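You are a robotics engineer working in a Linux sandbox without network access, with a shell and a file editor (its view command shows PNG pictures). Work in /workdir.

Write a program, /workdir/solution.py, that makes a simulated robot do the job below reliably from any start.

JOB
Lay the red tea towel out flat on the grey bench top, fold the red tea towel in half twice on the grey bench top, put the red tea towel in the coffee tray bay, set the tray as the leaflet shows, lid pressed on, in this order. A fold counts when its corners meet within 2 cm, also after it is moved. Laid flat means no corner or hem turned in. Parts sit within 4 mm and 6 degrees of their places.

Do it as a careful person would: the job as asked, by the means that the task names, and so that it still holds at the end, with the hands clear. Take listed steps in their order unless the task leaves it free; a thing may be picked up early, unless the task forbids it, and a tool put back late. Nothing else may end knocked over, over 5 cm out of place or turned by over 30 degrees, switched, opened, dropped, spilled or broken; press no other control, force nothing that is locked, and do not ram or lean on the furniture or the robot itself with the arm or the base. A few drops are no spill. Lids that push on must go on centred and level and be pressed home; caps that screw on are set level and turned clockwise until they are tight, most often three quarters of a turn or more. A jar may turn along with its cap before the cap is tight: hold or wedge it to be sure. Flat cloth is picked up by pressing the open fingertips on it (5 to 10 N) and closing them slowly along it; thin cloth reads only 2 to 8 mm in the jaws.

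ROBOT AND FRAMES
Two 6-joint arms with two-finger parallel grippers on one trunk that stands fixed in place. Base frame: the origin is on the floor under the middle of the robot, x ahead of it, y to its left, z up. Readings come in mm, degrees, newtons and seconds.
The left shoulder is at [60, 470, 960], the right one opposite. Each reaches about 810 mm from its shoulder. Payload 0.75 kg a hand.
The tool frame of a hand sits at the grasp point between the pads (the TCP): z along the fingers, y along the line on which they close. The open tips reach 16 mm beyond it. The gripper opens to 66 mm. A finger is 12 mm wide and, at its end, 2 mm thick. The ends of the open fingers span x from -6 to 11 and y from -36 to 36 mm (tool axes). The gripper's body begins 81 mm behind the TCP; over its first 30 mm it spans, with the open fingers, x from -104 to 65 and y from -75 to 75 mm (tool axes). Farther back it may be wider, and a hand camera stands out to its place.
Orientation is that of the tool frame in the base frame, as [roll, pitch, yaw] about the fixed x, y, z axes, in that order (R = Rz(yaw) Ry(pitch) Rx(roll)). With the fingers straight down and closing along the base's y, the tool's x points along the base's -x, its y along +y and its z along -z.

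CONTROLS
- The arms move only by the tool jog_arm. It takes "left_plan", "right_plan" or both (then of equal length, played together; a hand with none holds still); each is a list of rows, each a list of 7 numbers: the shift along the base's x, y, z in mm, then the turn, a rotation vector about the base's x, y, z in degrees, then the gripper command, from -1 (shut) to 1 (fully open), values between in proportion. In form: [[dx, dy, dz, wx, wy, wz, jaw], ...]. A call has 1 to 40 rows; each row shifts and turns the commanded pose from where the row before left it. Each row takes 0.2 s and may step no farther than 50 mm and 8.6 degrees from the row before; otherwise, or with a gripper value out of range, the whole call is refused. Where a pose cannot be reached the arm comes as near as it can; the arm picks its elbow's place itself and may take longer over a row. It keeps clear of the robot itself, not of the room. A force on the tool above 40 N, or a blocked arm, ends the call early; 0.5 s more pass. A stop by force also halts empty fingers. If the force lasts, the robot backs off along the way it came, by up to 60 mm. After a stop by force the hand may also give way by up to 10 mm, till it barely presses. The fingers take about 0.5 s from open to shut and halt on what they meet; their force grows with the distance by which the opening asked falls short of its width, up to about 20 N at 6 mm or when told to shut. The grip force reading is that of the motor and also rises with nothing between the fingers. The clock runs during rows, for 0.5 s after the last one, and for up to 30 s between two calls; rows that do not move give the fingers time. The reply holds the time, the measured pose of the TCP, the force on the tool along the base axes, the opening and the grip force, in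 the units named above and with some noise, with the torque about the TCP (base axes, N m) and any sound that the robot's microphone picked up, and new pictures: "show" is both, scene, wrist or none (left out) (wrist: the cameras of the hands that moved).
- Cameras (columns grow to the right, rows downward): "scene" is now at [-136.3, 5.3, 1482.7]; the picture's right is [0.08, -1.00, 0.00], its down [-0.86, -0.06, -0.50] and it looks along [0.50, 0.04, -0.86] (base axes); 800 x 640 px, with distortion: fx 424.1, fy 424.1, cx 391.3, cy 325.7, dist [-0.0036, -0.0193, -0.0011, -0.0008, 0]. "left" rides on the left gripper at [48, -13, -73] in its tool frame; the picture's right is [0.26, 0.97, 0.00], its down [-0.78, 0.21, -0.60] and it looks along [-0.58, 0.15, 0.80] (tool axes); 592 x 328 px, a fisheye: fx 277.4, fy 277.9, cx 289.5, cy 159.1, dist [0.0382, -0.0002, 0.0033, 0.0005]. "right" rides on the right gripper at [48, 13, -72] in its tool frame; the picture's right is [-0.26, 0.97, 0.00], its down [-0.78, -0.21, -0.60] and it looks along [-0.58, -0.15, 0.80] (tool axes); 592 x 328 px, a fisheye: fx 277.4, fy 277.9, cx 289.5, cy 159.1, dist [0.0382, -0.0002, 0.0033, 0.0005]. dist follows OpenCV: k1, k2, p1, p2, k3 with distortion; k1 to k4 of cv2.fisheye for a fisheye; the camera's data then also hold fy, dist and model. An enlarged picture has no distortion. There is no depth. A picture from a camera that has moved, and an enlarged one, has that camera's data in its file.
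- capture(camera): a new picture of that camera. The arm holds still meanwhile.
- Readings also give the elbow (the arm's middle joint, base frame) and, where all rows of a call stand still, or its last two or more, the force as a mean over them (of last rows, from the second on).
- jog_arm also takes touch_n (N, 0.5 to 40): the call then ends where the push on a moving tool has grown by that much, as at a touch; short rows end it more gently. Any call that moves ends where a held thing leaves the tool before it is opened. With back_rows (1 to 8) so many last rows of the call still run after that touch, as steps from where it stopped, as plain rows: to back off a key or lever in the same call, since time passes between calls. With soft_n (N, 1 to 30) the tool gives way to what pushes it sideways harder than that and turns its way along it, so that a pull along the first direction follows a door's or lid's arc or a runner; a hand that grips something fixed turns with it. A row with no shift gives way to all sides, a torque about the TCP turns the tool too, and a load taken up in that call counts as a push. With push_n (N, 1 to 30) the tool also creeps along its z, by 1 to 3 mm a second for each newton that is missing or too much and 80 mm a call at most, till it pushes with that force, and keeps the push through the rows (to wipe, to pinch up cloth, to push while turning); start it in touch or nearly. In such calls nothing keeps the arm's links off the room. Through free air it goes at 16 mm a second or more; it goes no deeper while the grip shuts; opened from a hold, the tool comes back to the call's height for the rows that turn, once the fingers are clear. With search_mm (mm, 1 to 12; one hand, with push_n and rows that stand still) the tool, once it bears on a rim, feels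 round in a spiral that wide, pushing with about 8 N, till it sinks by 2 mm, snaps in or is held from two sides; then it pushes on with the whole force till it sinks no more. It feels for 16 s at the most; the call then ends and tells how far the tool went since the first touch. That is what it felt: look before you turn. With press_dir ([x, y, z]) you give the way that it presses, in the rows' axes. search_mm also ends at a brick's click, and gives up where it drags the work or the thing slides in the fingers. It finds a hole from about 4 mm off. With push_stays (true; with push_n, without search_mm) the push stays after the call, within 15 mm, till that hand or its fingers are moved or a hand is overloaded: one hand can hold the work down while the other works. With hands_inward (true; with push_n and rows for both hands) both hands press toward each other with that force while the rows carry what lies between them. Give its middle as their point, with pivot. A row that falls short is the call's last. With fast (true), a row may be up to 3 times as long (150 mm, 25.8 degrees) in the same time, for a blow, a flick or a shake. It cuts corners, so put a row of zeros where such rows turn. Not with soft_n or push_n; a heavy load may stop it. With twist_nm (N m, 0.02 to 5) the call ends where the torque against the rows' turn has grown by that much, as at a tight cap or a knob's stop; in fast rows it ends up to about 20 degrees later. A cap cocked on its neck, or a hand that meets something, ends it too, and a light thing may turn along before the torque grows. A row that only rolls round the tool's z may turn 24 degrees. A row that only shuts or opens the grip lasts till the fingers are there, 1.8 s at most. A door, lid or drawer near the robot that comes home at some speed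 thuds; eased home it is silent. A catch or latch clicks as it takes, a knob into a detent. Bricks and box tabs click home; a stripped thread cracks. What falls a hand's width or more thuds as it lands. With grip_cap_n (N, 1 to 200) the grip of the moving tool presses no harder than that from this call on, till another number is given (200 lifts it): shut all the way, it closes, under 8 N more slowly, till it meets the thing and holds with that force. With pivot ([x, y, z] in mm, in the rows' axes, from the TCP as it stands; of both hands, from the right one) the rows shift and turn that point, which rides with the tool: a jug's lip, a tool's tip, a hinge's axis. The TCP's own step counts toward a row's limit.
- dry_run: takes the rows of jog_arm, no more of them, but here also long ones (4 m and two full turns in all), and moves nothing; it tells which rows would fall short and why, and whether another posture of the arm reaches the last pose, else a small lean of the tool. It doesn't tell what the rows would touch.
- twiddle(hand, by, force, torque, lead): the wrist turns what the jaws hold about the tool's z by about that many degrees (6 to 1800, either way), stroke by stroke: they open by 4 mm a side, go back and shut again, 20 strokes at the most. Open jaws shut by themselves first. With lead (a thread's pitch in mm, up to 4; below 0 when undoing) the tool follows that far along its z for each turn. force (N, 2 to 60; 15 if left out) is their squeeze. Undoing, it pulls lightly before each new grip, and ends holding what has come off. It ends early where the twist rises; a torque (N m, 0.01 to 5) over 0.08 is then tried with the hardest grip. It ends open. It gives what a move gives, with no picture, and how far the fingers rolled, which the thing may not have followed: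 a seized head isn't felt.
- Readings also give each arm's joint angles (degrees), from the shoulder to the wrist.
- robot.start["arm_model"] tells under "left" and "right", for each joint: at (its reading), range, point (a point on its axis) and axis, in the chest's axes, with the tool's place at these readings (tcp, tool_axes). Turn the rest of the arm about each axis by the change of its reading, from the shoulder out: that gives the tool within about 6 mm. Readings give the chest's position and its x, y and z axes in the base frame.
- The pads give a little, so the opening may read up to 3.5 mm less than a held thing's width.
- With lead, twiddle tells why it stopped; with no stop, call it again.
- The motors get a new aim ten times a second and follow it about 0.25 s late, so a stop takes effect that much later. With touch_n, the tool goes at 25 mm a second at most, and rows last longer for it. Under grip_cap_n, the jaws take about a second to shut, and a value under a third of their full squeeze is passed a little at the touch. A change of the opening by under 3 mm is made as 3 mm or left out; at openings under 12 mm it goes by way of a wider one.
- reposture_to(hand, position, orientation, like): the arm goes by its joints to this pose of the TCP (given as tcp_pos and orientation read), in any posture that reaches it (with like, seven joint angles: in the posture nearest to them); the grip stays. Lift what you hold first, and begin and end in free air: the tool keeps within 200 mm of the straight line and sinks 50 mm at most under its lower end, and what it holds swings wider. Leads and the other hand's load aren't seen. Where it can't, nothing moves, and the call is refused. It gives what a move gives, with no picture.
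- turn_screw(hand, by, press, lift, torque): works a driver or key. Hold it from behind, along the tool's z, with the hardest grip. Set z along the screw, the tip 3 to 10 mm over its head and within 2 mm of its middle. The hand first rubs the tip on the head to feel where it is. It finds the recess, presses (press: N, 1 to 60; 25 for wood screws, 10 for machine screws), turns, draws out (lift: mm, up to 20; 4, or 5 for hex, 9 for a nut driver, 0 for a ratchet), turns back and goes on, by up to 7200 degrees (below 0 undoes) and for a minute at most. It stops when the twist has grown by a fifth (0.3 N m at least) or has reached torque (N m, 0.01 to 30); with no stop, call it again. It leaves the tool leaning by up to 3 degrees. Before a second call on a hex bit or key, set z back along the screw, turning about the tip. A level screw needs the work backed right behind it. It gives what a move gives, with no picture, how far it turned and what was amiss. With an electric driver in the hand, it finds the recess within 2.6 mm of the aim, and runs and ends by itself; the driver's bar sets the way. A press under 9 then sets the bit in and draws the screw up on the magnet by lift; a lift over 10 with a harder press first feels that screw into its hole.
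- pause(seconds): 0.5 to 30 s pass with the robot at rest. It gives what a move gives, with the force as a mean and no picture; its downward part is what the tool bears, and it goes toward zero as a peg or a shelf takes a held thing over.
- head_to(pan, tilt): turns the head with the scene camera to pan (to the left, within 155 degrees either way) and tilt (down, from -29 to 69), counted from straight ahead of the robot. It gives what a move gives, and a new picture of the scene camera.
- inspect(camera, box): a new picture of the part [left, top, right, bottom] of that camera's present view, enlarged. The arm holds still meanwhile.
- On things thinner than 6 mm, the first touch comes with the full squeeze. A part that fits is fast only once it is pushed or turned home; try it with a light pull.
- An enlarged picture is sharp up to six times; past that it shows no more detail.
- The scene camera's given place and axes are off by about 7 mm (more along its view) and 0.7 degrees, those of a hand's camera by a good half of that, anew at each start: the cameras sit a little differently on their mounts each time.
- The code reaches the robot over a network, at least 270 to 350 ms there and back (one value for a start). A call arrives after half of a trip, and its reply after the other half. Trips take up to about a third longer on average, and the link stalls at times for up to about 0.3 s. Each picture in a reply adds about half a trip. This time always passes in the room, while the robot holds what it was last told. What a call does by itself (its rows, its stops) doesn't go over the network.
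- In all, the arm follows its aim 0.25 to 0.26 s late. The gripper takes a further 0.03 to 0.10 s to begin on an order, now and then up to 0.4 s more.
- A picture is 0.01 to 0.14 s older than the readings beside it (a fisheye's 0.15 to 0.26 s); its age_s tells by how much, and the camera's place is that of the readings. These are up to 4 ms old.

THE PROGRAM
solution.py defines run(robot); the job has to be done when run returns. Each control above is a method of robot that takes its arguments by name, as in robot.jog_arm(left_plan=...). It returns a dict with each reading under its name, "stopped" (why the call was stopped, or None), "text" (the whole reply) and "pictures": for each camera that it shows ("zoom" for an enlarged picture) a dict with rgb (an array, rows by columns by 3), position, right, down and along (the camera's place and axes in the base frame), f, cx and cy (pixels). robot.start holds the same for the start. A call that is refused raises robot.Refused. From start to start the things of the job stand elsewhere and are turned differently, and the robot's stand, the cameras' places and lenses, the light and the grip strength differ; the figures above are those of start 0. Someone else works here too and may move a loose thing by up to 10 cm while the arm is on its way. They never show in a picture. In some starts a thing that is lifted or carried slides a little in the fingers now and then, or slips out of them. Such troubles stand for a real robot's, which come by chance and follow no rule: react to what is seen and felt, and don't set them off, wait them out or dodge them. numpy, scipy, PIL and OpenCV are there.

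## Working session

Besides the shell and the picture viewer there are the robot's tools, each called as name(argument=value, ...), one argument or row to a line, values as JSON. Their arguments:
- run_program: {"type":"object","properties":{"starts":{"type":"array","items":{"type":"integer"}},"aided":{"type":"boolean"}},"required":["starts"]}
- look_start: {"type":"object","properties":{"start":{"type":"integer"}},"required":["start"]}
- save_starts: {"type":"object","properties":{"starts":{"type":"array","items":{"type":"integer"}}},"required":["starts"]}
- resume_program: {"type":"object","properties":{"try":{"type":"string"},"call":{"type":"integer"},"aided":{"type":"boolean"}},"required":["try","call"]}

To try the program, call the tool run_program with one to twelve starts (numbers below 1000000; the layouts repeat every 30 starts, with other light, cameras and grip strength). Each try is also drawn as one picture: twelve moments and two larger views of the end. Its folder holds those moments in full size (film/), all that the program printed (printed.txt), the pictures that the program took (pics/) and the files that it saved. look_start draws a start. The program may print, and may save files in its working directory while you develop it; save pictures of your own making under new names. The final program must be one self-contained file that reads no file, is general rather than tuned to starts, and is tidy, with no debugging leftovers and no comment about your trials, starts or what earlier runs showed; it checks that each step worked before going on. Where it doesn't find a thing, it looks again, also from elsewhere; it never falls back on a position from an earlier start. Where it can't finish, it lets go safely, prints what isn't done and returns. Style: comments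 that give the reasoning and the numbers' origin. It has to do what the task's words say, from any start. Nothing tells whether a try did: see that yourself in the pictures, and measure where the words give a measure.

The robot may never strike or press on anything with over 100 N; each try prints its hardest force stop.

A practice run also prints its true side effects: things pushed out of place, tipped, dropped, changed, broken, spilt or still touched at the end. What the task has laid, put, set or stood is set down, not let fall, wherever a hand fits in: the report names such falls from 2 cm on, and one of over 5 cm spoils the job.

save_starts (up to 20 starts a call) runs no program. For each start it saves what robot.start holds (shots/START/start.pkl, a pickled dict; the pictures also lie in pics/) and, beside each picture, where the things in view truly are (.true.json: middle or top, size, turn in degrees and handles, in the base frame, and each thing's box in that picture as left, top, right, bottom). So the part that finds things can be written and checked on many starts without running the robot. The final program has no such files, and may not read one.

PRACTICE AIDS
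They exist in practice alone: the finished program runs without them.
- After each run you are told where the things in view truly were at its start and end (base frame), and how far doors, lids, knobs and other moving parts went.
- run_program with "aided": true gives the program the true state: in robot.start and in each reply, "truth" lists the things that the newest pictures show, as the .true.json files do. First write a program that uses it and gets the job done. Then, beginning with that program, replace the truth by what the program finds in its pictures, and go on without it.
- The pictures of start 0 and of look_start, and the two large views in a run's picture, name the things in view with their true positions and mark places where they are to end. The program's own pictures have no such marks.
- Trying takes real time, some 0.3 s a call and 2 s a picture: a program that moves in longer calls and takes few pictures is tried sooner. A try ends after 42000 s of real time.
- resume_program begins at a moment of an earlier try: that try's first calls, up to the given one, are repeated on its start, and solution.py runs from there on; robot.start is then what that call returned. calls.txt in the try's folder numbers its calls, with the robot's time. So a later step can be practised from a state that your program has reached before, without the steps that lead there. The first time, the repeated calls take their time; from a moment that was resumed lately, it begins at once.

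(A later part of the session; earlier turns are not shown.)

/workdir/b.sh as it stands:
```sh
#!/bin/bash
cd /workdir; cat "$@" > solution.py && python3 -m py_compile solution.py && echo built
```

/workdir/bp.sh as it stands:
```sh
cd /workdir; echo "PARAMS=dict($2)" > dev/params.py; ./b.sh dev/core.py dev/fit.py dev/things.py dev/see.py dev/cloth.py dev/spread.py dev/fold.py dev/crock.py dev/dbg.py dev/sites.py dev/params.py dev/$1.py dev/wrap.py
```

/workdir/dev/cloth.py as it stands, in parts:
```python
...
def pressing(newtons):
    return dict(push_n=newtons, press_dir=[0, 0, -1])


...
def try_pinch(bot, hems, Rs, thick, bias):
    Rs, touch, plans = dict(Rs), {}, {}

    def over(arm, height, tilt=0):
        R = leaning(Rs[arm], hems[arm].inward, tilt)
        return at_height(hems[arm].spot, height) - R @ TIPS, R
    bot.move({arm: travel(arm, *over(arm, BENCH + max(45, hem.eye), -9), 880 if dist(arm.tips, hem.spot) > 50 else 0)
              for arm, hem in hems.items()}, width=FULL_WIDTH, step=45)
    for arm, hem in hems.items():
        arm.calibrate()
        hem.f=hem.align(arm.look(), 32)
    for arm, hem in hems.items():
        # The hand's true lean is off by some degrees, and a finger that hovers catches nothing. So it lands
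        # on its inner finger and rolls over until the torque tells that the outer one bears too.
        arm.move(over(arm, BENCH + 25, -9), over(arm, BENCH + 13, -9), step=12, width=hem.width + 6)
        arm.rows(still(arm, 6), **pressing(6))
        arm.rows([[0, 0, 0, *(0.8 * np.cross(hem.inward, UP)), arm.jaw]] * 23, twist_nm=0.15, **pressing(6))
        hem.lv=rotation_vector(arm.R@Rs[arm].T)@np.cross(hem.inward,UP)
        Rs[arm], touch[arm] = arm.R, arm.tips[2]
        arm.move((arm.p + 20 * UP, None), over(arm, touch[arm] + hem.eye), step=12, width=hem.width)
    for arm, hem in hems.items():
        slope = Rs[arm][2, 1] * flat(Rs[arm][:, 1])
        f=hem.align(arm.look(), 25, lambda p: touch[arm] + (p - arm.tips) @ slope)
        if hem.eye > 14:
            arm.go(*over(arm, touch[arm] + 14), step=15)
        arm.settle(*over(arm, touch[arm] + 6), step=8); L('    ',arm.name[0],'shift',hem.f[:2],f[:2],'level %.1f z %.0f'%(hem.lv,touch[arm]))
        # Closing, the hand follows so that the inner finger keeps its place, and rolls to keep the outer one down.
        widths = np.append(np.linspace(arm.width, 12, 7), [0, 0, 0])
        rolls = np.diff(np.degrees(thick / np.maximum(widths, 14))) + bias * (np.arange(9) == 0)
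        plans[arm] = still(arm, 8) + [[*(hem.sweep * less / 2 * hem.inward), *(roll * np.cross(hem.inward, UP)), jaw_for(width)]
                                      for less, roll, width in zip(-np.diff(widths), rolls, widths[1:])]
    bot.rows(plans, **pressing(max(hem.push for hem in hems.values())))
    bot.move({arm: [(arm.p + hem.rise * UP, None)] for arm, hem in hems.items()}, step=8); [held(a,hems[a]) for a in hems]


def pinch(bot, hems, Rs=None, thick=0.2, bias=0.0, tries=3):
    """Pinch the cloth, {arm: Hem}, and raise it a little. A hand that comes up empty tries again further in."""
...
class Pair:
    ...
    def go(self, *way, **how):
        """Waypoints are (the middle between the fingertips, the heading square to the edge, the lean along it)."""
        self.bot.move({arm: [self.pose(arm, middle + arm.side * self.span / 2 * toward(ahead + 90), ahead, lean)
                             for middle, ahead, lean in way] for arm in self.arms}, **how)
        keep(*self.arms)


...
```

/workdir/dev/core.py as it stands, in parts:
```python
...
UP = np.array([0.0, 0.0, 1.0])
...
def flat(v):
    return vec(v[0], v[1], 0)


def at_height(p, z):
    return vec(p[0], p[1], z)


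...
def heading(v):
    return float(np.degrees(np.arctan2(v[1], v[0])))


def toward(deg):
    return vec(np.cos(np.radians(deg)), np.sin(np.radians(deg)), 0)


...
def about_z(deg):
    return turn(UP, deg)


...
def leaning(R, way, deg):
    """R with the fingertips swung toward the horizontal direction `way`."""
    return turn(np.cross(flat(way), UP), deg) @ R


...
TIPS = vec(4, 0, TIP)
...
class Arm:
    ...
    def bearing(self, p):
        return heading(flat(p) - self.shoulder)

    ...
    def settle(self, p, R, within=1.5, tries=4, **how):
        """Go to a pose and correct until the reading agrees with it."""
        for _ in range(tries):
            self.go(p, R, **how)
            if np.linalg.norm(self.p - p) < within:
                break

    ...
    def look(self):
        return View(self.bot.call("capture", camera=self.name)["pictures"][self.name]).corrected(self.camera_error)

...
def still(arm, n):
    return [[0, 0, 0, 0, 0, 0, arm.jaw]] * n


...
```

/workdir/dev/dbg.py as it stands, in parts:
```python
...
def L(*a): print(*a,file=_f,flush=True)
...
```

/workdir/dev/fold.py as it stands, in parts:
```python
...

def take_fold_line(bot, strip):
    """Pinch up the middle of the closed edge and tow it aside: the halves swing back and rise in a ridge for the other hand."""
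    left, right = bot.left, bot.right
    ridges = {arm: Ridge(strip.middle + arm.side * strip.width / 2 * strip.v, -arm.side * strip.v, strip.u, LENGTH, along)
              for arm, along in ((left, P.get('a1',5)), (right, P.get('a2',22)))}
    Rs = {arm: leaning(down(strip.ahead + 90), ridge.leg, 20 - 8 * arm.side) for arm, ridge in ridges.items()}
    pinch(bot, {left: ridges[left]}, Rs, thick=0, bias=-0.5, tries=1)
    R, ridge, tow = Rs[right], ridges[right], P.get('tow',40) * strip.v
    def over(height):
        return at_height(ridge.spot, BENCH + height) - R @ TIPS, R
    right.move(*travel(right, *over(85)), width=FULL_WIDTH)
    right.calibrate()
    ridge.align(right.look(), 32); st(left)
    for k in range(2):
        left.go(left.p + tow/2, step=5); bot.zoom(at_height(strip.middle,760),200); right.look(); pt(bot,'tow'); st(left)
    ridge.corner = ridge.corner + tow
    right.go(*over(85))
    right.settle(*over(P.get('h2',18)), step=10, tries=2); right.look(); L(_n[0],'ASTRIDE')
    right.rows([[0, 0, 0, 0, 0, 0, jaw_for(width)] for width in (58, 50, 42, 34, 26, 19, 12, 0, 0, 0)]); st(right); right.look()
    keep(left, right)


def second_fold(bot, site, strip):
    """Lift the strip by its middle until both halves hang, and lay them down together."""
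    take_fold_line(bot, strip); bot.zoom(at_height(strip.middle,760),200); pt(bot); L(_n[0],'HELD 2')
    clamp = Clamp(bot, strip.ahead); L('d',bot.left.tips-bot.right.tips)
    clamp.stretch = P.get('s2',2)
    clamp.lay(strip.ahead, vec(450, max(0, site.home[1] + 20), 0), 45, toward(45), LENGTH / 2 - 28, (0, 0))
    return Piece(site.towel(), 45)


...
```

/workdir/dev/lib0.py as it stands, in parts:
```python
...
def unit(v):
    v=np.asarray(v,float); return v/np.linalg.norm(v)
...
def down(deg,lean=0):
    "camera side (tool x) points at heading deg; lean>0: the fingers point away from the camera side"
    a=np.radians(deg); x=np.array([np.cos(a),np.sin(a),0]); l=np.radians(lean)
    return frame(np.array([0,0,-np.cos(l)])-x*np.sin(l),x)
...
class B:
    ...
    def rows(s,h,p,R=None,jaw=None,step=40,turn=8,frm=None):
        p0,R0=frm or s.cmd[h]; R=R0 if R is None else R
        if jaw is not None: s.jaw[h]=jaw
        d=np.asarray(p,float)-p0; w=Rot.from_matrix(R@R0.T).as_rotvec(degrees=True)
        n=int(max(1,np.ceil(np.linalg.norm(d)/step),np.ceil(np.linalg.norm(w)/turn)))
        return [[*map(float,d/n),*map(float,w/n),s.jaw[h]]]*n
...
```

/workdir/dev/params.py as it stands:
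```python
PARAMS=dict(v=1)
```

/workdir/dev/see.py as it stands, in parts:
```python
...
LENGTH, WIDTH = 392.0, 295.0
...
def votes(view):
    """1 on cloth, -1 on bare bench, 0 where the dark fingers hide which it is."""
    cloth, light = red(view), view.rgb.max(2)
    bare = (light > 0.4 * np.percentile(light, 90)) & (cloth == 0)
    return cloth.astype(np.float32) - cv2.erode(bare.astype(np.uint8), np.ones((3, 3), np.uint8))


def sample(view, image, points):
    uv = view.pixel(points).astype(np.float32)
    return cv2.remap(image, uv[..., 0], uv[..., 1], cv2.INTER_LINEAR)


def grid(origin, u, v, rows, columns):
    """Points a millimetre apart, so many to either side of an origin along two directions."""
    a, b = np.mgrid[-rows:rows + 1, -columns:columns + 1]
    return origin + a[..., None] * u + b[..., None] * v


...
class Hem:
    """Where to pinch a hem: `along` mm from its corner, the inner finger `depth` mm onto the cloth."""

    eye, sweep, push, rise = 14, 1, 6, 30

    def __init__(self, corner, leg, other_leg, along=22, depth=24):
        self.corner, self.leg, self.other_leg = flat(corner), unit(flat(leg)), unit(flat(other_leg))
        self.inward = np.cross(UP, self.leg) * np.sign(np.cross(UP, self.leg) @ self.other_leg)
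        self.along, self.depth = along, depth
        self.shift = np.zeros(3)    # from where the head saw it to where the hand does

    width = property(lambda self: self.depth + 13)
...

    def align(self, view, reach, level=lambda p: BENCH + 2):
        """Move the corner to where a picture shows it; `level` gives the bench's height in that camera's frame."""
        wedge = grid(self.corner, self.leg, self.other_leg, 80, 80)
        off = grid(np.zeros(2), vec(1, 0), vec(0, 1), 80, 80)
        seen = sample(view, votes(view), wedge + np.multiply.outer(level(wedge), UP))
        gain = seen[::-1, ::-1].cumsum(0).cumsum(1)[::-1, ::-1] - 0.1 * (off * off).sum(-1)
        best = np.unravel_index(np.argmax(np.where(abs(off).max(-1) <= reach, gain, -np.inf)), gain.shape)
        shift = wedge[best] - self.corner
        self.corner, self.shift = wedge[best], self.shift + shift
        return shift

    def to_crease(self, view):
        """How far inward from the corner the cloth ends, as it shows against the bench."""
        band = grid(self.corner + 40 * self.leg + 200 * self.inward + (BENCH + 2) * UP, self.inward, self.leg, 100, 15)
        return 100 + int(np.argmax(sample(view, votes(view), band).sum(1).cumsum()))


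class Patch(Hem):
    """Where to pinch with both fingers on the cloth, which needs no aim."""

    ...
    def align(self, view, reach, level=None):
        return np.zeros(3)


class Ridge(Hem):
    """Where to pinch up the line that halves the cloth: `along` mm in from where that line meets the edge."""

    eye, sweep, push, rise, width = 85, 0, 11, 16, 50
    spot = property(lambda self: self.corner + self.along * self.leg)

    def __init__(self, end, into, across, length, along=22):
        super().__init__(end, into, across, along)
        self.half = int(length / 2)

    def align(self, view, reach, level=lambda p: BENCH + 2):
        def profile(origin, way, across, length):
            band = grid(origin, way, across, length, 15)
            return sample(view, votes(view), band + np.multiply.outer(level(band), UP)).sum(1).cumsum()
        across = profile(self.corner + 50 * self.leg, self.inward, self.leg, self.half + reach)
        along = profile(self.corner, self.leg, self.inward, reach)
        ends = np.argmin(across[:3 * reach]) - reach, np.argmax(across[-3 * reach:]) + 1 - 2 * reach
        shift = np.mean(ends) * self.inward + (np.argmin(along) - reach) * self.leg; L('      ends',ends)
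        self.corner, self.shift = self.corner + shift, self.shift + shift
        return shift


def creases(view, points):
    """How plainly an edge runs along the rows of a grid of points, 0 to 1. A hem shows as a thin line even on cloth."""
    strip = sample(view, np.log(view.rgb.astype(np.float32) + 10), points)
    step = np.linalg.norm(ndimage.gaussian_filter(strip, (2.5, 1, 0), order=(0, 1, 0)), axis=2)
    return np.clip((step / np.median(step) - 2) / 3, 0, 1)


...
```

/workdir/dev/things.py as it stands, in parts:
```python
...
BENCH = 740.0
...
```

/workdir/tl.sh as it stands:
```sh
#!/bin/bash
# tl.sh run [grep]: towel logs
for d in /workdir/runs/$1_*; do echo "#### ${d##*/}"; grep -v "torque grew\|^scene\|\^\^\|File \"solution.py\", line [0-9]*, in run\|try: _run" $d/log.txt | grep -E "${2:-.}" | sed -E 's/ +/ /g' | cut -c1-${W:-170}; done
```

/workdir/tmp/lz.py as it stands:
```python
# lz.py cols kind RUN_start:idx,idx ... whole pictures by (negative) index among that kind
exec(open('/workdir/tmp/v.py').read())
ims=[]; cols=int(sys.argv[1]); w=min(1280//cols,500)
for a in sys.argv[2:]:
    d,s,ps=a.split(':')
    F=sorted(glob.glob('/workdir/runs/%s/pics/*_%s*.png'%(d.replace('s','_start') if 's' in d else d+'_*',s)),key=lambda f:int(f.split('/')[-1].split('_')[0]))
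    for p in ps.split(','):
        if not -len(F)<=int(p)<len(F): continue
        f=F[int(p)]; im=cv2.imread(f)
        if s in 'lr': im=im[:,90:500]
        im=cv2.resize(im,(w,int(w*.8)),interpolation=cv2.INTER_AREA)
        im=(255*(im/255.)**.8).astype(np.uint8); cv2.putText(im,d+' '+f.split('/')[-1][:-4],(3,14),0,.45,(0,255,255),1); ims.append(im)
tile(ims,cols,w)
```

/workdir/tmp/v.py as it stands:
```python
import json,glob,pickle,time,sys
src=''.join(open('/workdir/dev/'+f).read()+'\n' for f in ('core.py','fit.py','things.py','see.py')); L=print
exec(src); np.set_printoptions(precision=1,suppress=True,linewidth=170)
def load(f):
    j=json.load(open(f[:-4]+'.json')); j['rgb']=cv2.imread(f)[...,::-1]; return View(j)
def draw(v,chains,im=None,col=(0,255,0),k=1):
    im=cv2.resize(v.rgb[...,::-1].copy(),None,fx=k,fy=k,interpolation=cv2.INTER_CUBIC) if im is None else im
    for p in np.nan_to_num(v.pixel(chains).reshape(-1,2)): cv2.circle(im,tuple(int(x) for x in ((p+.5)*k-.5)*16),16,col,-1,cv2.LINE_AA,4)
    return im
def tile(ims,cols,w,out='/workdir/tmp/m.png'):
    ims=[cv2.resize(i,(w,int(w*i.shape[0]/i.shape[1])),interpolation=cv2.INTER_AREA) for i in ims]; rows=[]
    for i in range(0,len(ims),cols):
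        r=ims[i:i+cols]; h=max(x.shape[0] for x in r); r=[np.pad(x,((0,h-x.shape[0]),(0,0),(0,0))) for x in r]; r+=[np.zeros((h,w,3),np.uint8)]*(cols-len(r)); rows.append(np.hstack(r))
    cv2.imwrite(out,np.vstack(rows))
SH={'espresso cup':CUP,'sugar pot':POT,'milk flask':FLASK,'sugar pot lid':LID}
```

View /workdir/tmp/m.png

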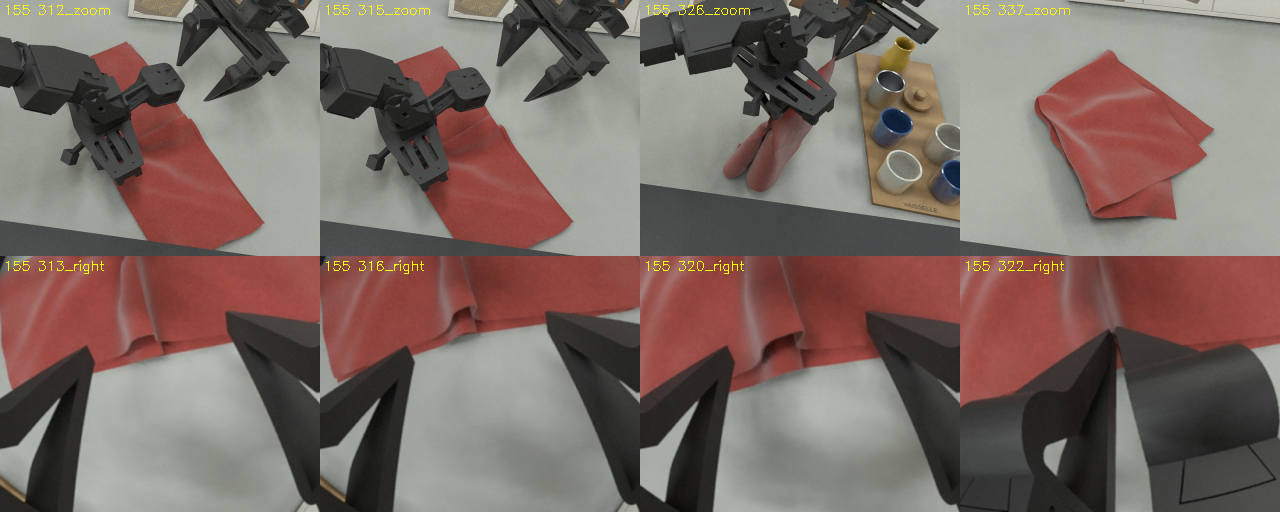

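```bash
cd /workdir; for s in 1 3 4 6 7 8 11 13; do echo == $s; grep -B30 -A0 "FOLD2" runs/136_start$s/log.txt | grep -E "SLEWED|HOLD|held|low|FOLD2|UV" | sed -E 's/ +/ /g' | cut -c1-130; done; sed -n 72,100p dev/fold_flip.py; sed -n 123,150p dev/fold_flip.py; diff dev/cloth.py dev/cloth_136.py | grep '^>' 
```

```text
== 1
225 low t=408 515,196,1 510,-197,1 493,-200,29 504,185,34 top 34 open 0.52 GAP 33.0 36.0
241 SLEWED t=452 737,109,1 407,-110,1 405,-107,3 737,106,2 top 11 open 0.52 GAP 3.0 4.0
 HOLD r d24 w 2.2 f 16 (27 -10 7) (18 -2 17)
 HOLD l d24 w 2.2 f 18
275 held t=516 728,110,1 420,-94,11 430,-89,17 728,107,2 top 28 open 0.48 GAP 3.0 13.0
288 low t=538 530,-54,1 495,-67,23 505,-64,35 529,-57,2 top 47 open 0.25 GAP 3.0 16.0 43.0
294 FOLD2 UV (0 0 1) (-3 -3 12) (9 0 4) (-2 -3 2) top 29 MAX 15
== 3
190 low t=344 479,-211,38 453,142,35 486,171,1 506,-213,7 top 41 open 0.51 GAP 41.0 56.0
206 SLEWED t=391 424,-121,3 752,83,3 751,81,1 423,-132,2 top 15 open 0.51 GAP 3.0 11.0
 HOLD r d24 w 3.2 f 17 (26 14 17) (23 4 18)
 HOLD l d24 w 2.9 f 17
260 held t=485 459,-121,11 740,74,4 740,74,1 450,-119,15 top 37 open 0.45 GAP 3.0 10.0
273 low t=508 490,-97,23 498,-86,4 498,-83,1 483,-93,31 top 45 open 0.25 GAP 4.0 11.0 35.0
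279 FOLD2 UV (-7 -14 22) (-3 -3 6) (0 0 1) (-6 -15 26) top 41 MAX 30
== 4
607 low t=1094 456,241,41 472,-134,37 504,-152,6 489,238,1 top 42 open 0.52 GAP 48.0 52.0
623 SLEWED t=1139 686,194,6 383,-43,7 375,-52,6 687,178,1 top 15 open 0.52 GAP 12.0 17.0
 HOLD r d24 w 2.8 f 16 (20 -2 -5) (28 -1 -1)
 HOLD l d24 w 2.0 f 17
662 held t=1212 669,191,7 387,-22,5 394,-27,6 671,184,1 top 38 open 0.47 GAP 9.0 9.0
675 low t=1235 520,1,7 495,5,16 501,-2,15 521,-5,1 top 50 open 0.25 GAP 9.0 9.0 32.0
681 FOLD2 UV (2 6 6) (24 18 13) (8 26 10) (0 0 1) top 46 MAX 33
== 6
229 low t=416 497,-206,1 514,178,2 496,182,23 468,-202,32 top 34 open 0.51 GAP 28.0 43.0
245 SLEWED t=462 405,-71,1 694,190,1 691,197,2 401,-74,2 top 15 open 0.52 GAP 5.0 8.0
 HOLD r d24 w 1.8 f 18 (24 -19 -7) (10 1 26)
 HOLD l d24 w 1.9 f 18
283 held t=536 414,-76,3 683,188,1 683,181,2 426,-53,26 top 38 open 0.49 GAP 7.0 35.0
296 low t=559 414,-44,6 513,-28,1 511,-33,2 486,-45,42 top 50 open 0.27 GAP 5.0 49.0
302 FOLD2 UV (-102 11 6) (0 0 2) (-3 -4 2) (-6 -16 2) top 47 MAX 102
== 7
374 low t=690 484,162,5 502,-219,13 472,-236,17 440,152,27 top 37 open 0.51 GAP 35.0 50.0
390 SLEWED t=737 731,106,3 391,-77,13 380,-73,22 723,100,2 top 22 open 0.52 GAP 10.0 15.0
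 HOLD r d24 w 3.0 f 15 (23 1 -1) (7 -4 24)
 HOLD l d24 w 2.3 f 15
436 held t=821 714,103,3 408,-85,1 412,-79,20 707,97,3 top 35 open 0.47 GAP 9.0 20.0
449 low t=844 515,-50,3 475,-61,13 482,-62,39 507,-55,3 top 50 open 0.25 GAP 9.0 27.0 50.0
455 FOLD2 UV (0 0 1) (-11 -2 10) (28 -0 14) (-9 -2 3) top 39 MAX 39
== 8
186 low t=336 482,199,22 501,-190,32 515,-194,1 497,197,4 top 32 open 0.51 GAP 24.0 34.0
202 SLEWED t=380 702,161,7 371,-57,2 368,-55,1 699,159,5 top 9 open 0.52 GAP 4.0 4.0
 HOLD r d24 w 1.9 f 19 (17 0 21) (24 0 -8)
 HOLD l d24 w 1.9 f 18
234 held t=444 690,155,7 390,-39,23 396,-43,1 689,155,5 top 33 open 0.48 GAP 2.0 23.0
247 low t=466 517,-26,4 489,-34,35 397,-21,4 515,-27,3 top 48 open 0.26 GAP 2.0 42.0
253 FOLD2 UV (2 1 2) (2 -6 5) (-116 33 4) (0 0 1) top 48 MAX 123
== 11
279 low t=544 501,-158,1 502,237,1 469,228,31 469,-150,42 top 42 open 0.52 GAP 45.0 53.0
295 SLEWED t=589 394,-70,1 690,193,1 686,192,4 394,-62,13 top 13 open 0.52 GAP 5.0 14.0
 HOLD r d24 w 1.8 f 17 (25 -15 -8) (10 -1 24)
 HOLD l d24 w 2.0 f 16
328 held t=655 405,-66,1 674,186,1 668,175,3 417,-46,29 top 34 open 0.48 GAP 13.0 36.0
341 low t=677 354,-7,18 519,-9,1 510,-17,3 484,-22,42 top 49 open 0.27 GAP 12.0 47.0
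347 FOLD2 UV (-155 65 17) (0 0 1) (-11 -4 2) (-11 -5 3) top 40 MAX 169
== 13
275 low t=482 518,199,3 492,-195,10 482,-195,29 467,190,25 top 40 open 0.51 GAP 21.0 56.0
291 SLEWED t=526 688,185,1 353,-31,3 358,-29,6 678,179,14 top 18 open 0.52 GAP 6.0 17.0
 HOLD r d24 w 1.8 f 22 (16 -16 -4) (22 -5 0)
 HOLD l d24 w 1.6 f 21
335 held t=604 674,193,1 361,-17,1 363,-7,2 663,187,14 top 37 open 0.47 GAP 10.0 18.0
348 low t=627 518,55,1 334,165,6 504,36,22 509,48,13 top 46 open 0.26 GAP 16.0 17.0
354 FOLD2 UV (0 0 1) (-145 158 6) (-20 -7 36) (-10 -5 12) top 36 MAX 214

def end_grips(bot, spot, ahead):
    """The left hand leans away from its own shoulder, and so less where that would straighten its wrist."""
    for lean in range(30, 15, -2):
        R = end_grip(bot.left, ahead, lean)
        if bot.left.joints(at_height(spot, BENCH) - R @ TIPS, R)[4] > 15:
            break
    return {bot.left: R, bot.right: end_grip(bot.right, ahead, 60 - lean)}


def strip_place(bot, site):
    """The near end and the heading with most room for the strip, which has to point between leaflet and tray."""
    leaflet = placed(line((0, -210, 0), (0, 210, 0), 3)[:, :, :].reshape(-1, 3), site.leaflet)
    tray = placed(line((-128, -185, 0), (128, -185, 0), 3).reshape(-1, 3), site.tray)

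    def room(place):
        near, ahead = vec(*place[:2], 0), place[2]
        local = abs((np.vstack([leaflet, tray]) - near - LENGTH / 2 * toward(ahead)) @ about_z(ahead))[:, :2] - (LENGTH / 2, WIDTH / 4)
        gaps = [np.where(local.max(1) > 0, np.hypot(*local.clip(0).T), local.max(1)).min()]
        for arm in (bot.left, bot.right):
            hem, R = end_pinch(arm, near + arm.side * WIDTH / 4 * toward(ahead + 90), ahead), end_grip(arm, ahead)
            tips = at_height(hem.spot, BENCH)
            gaps += [hem.corner[0] - site.edge, 10 + clearance(arm, tips - R @ TIPS, R, FULL_WIDTH, [], site.leaflet),
                     (680 if arm is bot.left else 590) - dist(tips, arm.shoulder)]
        return min(*gaps, 35) - 0.25 * abs(ahead - 30) - 0.05 * dist(near, (345, 0))
    best = max(lattice(range(320, 421, 10), range(-70, 141, 10), range(20, 56, 5)), key=room); L('   place',best,'%.0f'%room(best))
    return vec(*best[:2], 0), best[2]


    pair = Pair(bot, dist(bot.left.tips, bot.right.tips), {arm: end_grip(arm, 0) for arm in arms})
    start, ahead = flat(bot.left.tips + bot.right.tips) / 2, max(0, was - 35)
    u, rise = toward(ahead), LENGTH / 2 - 28
    foot = vec(max(280, site.edge + 25), start[1] - P.get('fy',30), BENCH)
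    # The crease of doubled cloth stays where the highest lift puts it, so it is laid back and down before going over.
    pair.go((at_height((start + foot) / 2, BENCH + 0.7 * rise), (2 * was + ahead) / 3, -7),
            (foot + (rise + 58) * UP, ahead, -13), (foot - 25 * u + (rise + 12) * UP, ahead, -18),
            (foot - 28 * u + (rise - 22) * UP, ahead, -18), step=14)
    corners, ahead = far_corners(bot, hems, foot + LENGTH / 2 * toward(ahead + 12), ahead + 12, strip.width)
    for corner in corners.values():
        corner.depth -= 6
    end, u = sum(corner.grasp for corner in corners.values()) / 2, toward(ahead)
    pair.go(*[(at_height(end - (5 + short * rise) * u, BENCH + height * rise), ahead, -22)
              for short, height in ((0.85, 0.8), (0.55, 0.55))], step=11)
    come_down(bot, pair, corners, ahead, -22, [(52, 55), (24, 38), (9, 24)]); bot.zoom(at_height(end-80*u,750),170); pf(bot,'low'); L('ahead',ahead,bot.left.tips,bot.right.tips)
    let_down(bot, arms)
    return Piece(site.towel(), ahead)


def let_down(bot, arms):
    bot.move({arm: [(arm.p, None)] for arm in arms}, width=34)
    bot.call("pause", seconds=0.5)
    bot.move({arm: [(arm.p - 50 * arm.R[:, 2], None)] for arm in arms}, step=12)
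    park(bot, *arms)


# ---------------------------------------------------------------------------
# Into the bay
> def try_pinch(bot, hems, Rs, thick):
>     Rs, skid, touch, plans = dict(Rs), {}, {}, {}
>         return at_height(hems[arm].spot - skid.get(arm, 0), height) - R @ TIPS, R
> 
>     def aim(arm, reach):
>         slope = Rs[arm][2, 1] * flat(Rs[arm][:, 1])
>         return hems[arm].align(arm.look(), reach, lambda p: touch[arm] + (p - arm.tips) @ slope)
>     bot.move({arm: travel(arm, *over(arm, BENCH + 45, -9), 880 if dist(arm.tips, hem.spot) > 50 else 0)
>         skid[arm] = 5 * toward(arm.bearing(arm.tips))   # the soft arm slides outward as it presses
>         arm.move((arm.p + 20 * UP, None), over(arm, touch[arm] + 14), step=12, width=hem.width)
>         f=aim(arm, 25); o=[]
>         for last in (False, False, True):
>             arm.settle(*over(arm, touch[arm] + 6), within=1, tries=3, step=8)
>             arm.rows(still(arm, 8), **pressing(12))
>             aim(arm, 8)
>             miss = flat(arm.tips) - hem.spot; o+=['%.1f/%.1f'%(miss@hem.inward,miss@hem.leg)]
>             if last or abs(miss @ hem.inward) < hem.leeway and abs(miss @ hem.leg) < 3 * hem.leeway:
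>                 break
>             skid[arm] += miss
>             arm.go(arm.p + 14 * UP, step=8)
>         L('    ',arm.name[0],'shift',hem.f[:2],f[:2],'level %.1f z %.0f miss'%(hem.lv,touch[arm]),*o)
>         rolls = np.diff(np.degrees(thick / np.maximum(widths, 14))) + 0.3 * (np.arange(9) == 0)
>         plans[arm] = still(arm, 4) + [[*(less / 2 * hem.inward), *(roll * np.cross(hem.inward, UP)), jaw_for(width)]
>     bot.rows(plans, grip_cap_n=18, **pressing(12)); w=[a.width for a in hems]
>     bot.move({arm: [(arm.p + 30 * UP, None)] for arm in hems}, step=8); [held(a,hems[a]) for a in hems]
> def pinch(bot, hems, Rs=None, thick=1.0, tries=3):
>         try_pinch(bot, hems, Rs, thick)
>             hem.depth += 3
>     origins, rays = [], []
```

```bash
cd /workdir
python3 - <<'E'
s=open('dev/see.py').read()
a=s.index("    def align(self, view, reach, level=lambda p: BENCH + 2):\n        def profile"); b=s.index('def creases')
s=s[:a]+'''    def align(self, view, reach, level=lambda p: BENCH + 2):
        def profile(origin, way, across, length):
            band = grid(origin, way, across, length, 12)
            return sample(view, votes(view), band + np.multiply.outer(level(band), UP)).sum(1).cumsum()
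        high = view.position[2] > BENCH + 135
        apart = 80 if high else 10
        edge = [np.argmin(profile(self.corner + off * self.inward, self.leg, self.inward, reach)) + 0.5 - reach for off in (-apart, apart)]
        shift = np.mean(edge) * self.leg; ends=0
        if high:
            self.inward = unit(2 * apart * self.inward + (edge[1] - edge[0]) * self.leg)
            self.leg = unit(self.leg - self.inward * (self.leg @ self.inward))
            across = profile(self.corner + shift + 50 * self.leg, self.inward, self.leg, self.half + 45)
            ends = np.argmin(across[:135]) - 45, np.argmax(across[-135:]) - 89
            shift = shift + np.clip(np.mean(ends), -reach, reach) * self.inward
        self.corner, self.shift = self.corner + shift, self.shift + shift; L('      edge',np.array(edge),'ends',np.array(ends))
        return shift


'''+s[b:]
s=s.replace("eye, sweep, push, rise = 14, 1, 6, 30","eye, sweep, push, rise, leeway = 14, 1, 6, 30, None").replace("eye, sweep, push, rise, width = 85, 0, 11, 16, 50","eye, sweep, push, rise, leeway, width = 85, 0, 9, 22, 1.5, 50")
open('dev/see.py','w').write(s)
s=open('dev/cloth.py').read()
s=s.replace("""        hem.f=hem.align(arm.look(), 32)
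""","""        was = heading(hem.leg)
        hem.f=hem.align(arm.look(), 32)
        Rs[arm] = about_z(heading(hem.leg) - was) @ Rs[arm]
""")
a=s.index("        slope = Rs[arm][2, 1]"); b=s.index("        # Closing, the hand follows")
s=s[:a]+'''        f=aim(arm, 25); o=[]
        if hem.eye > 14:
            arm.go(*over(arm, touch[arm] + 14), step=15)
            aim(arm, 12)
            skid[arm] = 3.5 * toward(arm.bearing(arm.tips))   # the soft arm slides outward as it presses
        for last in (False, False, True):
            arm.settle(*over(arm, touch[arm] + 6), step=8)
            if not hem.leeway:
                break
            arm.rows(still(arm, 8), **pressing(hem.push))
            aim(arm, 8)
            miss = flat(arm.tips) - hem.spot; o+=['%.1f/%.1f'%(miss@hem.leg,miss@hem.inward)]
            if last or abs(miss @ hem.leg) < hem.leeway and abs(miss @ hem.inward) < 4:
                break
            skid[arm] += miss
            arm.go(arm.p + 14 * UP, step=8)
        L('    ',arm.name[0],'shift',hem.f[:2],f[:2],'level %.1f z %.0f'%(hem.lv,touch[arm]),*o)
'''+s[b:]
s=s.replace("Rs, touch, plans = dict(Rs), {}, {}","Rs, skid, touch, plans = dict(Rs), {}, {}, {}")
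s=s.replace("""        return at_height(hems[arm].spot, height) - R @ TIPS, R
""","""        return at_height(hems[arm].spot - skid.get(arm, 0), height) - R @ TIPS, R

    def aim(arm, reach):
        slope = Rs[arm][2, 1] * flat(Rs[arm][:, 1])
        return hems[arm].align(arm.look(), reach, lambda p: touch[arm] + (p - arm.tips) @ slope)
""")
s=s.replace("    bot.rows(plans, **pressing(max(","    L(_n[0],'CLOSE')\n    bot.rows(plans, **pressing(max(")
open('dev/cloth.py','w').write(s)
s=open('dev/fold.py').read()
a=s.index('def take_fold_line'); b=s.index('def second_fold')
s=s[:a]+'''def take_fold_line(bot, strip):
    """Pinch up a ridge across the strip's middle, with a hand at the closed edge and one at the open edge."""
    ridges = {arm: Ridge(strip.middle + arm.side * strip.width / 2 * strip.v, -arm.side * strip.v, strip.u, LENGTH, along)
              for arm, along in ((bot.left, P.get('a1',6)), (bot.right, P.get('a2',5)))}
    Rs = {arm: leaning(down(strip.ahead + 90), ridge.leg, 17 - 5 * arm.side) for arm, ridge in ridges.items()}
    pinch(bot, ridges, Rs, thick=0, bias=-0.5, tries=1)


'''+s[b:]
s=s.replace("P.get('s2',2)","P.get('s2',-1)")
open('dev/fold.py','w').write(s)
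E
./bp.sh e2 "v=1"
```

```text
built
```

resume_program(
  try="runs/152_start32",
  call=245,
  aided=true,
)

```text
start 32: the program ran to its end; ended at 585 s after 61 calls; force stops 0; side effects: none; picture: runs/156_start32/film.png
truly, at the start (base frame, mm): red tea towel middle [332.0, 327.0, 761.0], its own corners [[353.0, 397.0, 743.0], [428.0, 305.0, 763.0], [341.0, 194.0, 741.0], [248.0, 415.0, 741.0]], 26% lying open; grey bench top top [575.0, 10.0, 740.0], turned -90.0 degrees; coffee tray bay top [395.0, -17.0, 745.0], turned -90.0 degrees; espresso cup middle [280.0, -345.0, 777.0], turned -94.0 degrees; espresso cup middle [364.0, -351.0, 777.0], turned -94.0 degrees; espresso cup middle [275.0, -429.0, 777.0], turned -94.0 degrees; espresso cup middle [345.0, -438.0, 777.0], turned 4.0 degrees; sugar pot middle [448.0, -356.0, 779.0], turned -94.0 degrees; milk flask middle [535.0, -395.0, 786.0], turned 73.0 degrees; sugar pot lid middle [455.0, -427.0, 762.0], turned 178.0 degrees; coffee tray middle [395.0, -100.0, 755.0], turned -90.0 degrees; crockery board middle [397.0, -395.0, 744.0], turned -94.0 degrees; leaflet middle [705.0, -180.0, 873.0], turned -90.0 degrees
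truly, at the end (base frame, mm): red tea towel middle [400.0, -53.0, 747.0], its own corners [[332.0, -158.0, 748.0], [395.0, -150.0, 741.0], [402.0, -172.0, 741.0], [368.0, -160.0, 744.0]], 29% lying open; grey bench top top [575.0, 10.0, 740.0], turned -90.0 degrees; coffee tray bay top [396.0, 535.0, 745.0], turned -91.0 degrees; espresso cup middle [280.0, -345.0, 777.0], turned -94.0 degrees; espresso cup middle [364.0, -351.0, 777.0], turned -94.0 degrees; espresso cup middle [275.0, -429.0, 777.0], turned -94.0 degrees; espresso cup middle [345.0, -438.0, 777.0], turned 4.0 degrees; sugar pot middle [448.0, -356.0, 779.0], turned -94.0 degrees; milk flask middle [535.0, -395.0, 786.0], turned 73.0 degrees; sugar pot lid middle [455.0, -427.0, 762.0], turned 178.0 degrees; leaflet middle [705.0, -180.0, 873.0], turned -90.0 degrees; coffee tray middle [394.0, 452.0, 755.0], turned -91.0 degrees; crockery board middle [397.0, -395.0, 744.0], turned -94.0 degrees
```

```bash
cd /workdir; ./tl.sh 156; python3 tmp/lz.py 4 156:z:-4,-3,-1 156:l:-2,-1 156:r:-3,-2,-1
```

```text
#### 156_start32
 piece [378.7 -26.5] 34 396 x 149 fill 0.946
 edge [16.5 12.5] ends [-28 -10]
 edge [ -9.5 -31.5] ends [ -6 -16]
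 edge [-24.5 -2.5] ends [ 2 11]
 edge [5.5 5.5] ends 0
 edge [ 2.5 -0.5] ends 0
 l shift [ -7.4 -23. ] [-2.1 14. ] level -0.1 z 747 -1.1/-0.1
 edge [-24.5 17.5] ends [ 7 -89]
 edge [12.5 12.5] ends 0
 edge [8.5 5.5] ends 0
 edge [ 2.5 -0.5] ends 0
 edge [3.5 0.5] ends 0
 r shift [ 1.6 -21.8] [-17.4 -19.5] level 0.8 z 737 -7.6/-2.4 4.4/-1.3 2.6/4.3
43 CLOSE
 HOLD l d24 w 3.1 f 14
 HOLD r d24 w 3.1 f 32
48 t=556 564,12,1 292,-206,1 288,-204,3 556,-1,1 top 32 open 0.47
48 HELD 2
d [-55. 124.2 -1. ]
50 hang t=564 335,-181,13 340,-242,78 343,-256,86 345,-196,32 top 245 open 0.07
50 563.7 l p [ 252. -101.9 977.1] F [-3.1 10.3 -2.7] w 3.1 13.8
50 563.7 r p [ 338.5 -222.8 972.4] F [ 5.7 4.1 -0.9] w 3.1 31.7
52 start t=568 339,-198,1 342,-246,44 351,-264,55 357,-202,1 top 208 open 0.10
55 low t=575 332,-158,8 395,-150,1 402,-172,1 368,-159,4 top 56 open 0.26
55
 59 right hand out of reach, approached as far as the arm can: row 3 (row 3: the arm is stretched; short by 10.0 mm and 0.0 degrees)
 piece [397.4 -45.7] 41 221 x 175 fill 0.876
61 FOLD2 UV (-53 35 8) (0 0 1) (-9 -21 1) (-27 10 4) top 28 MAX 72
```

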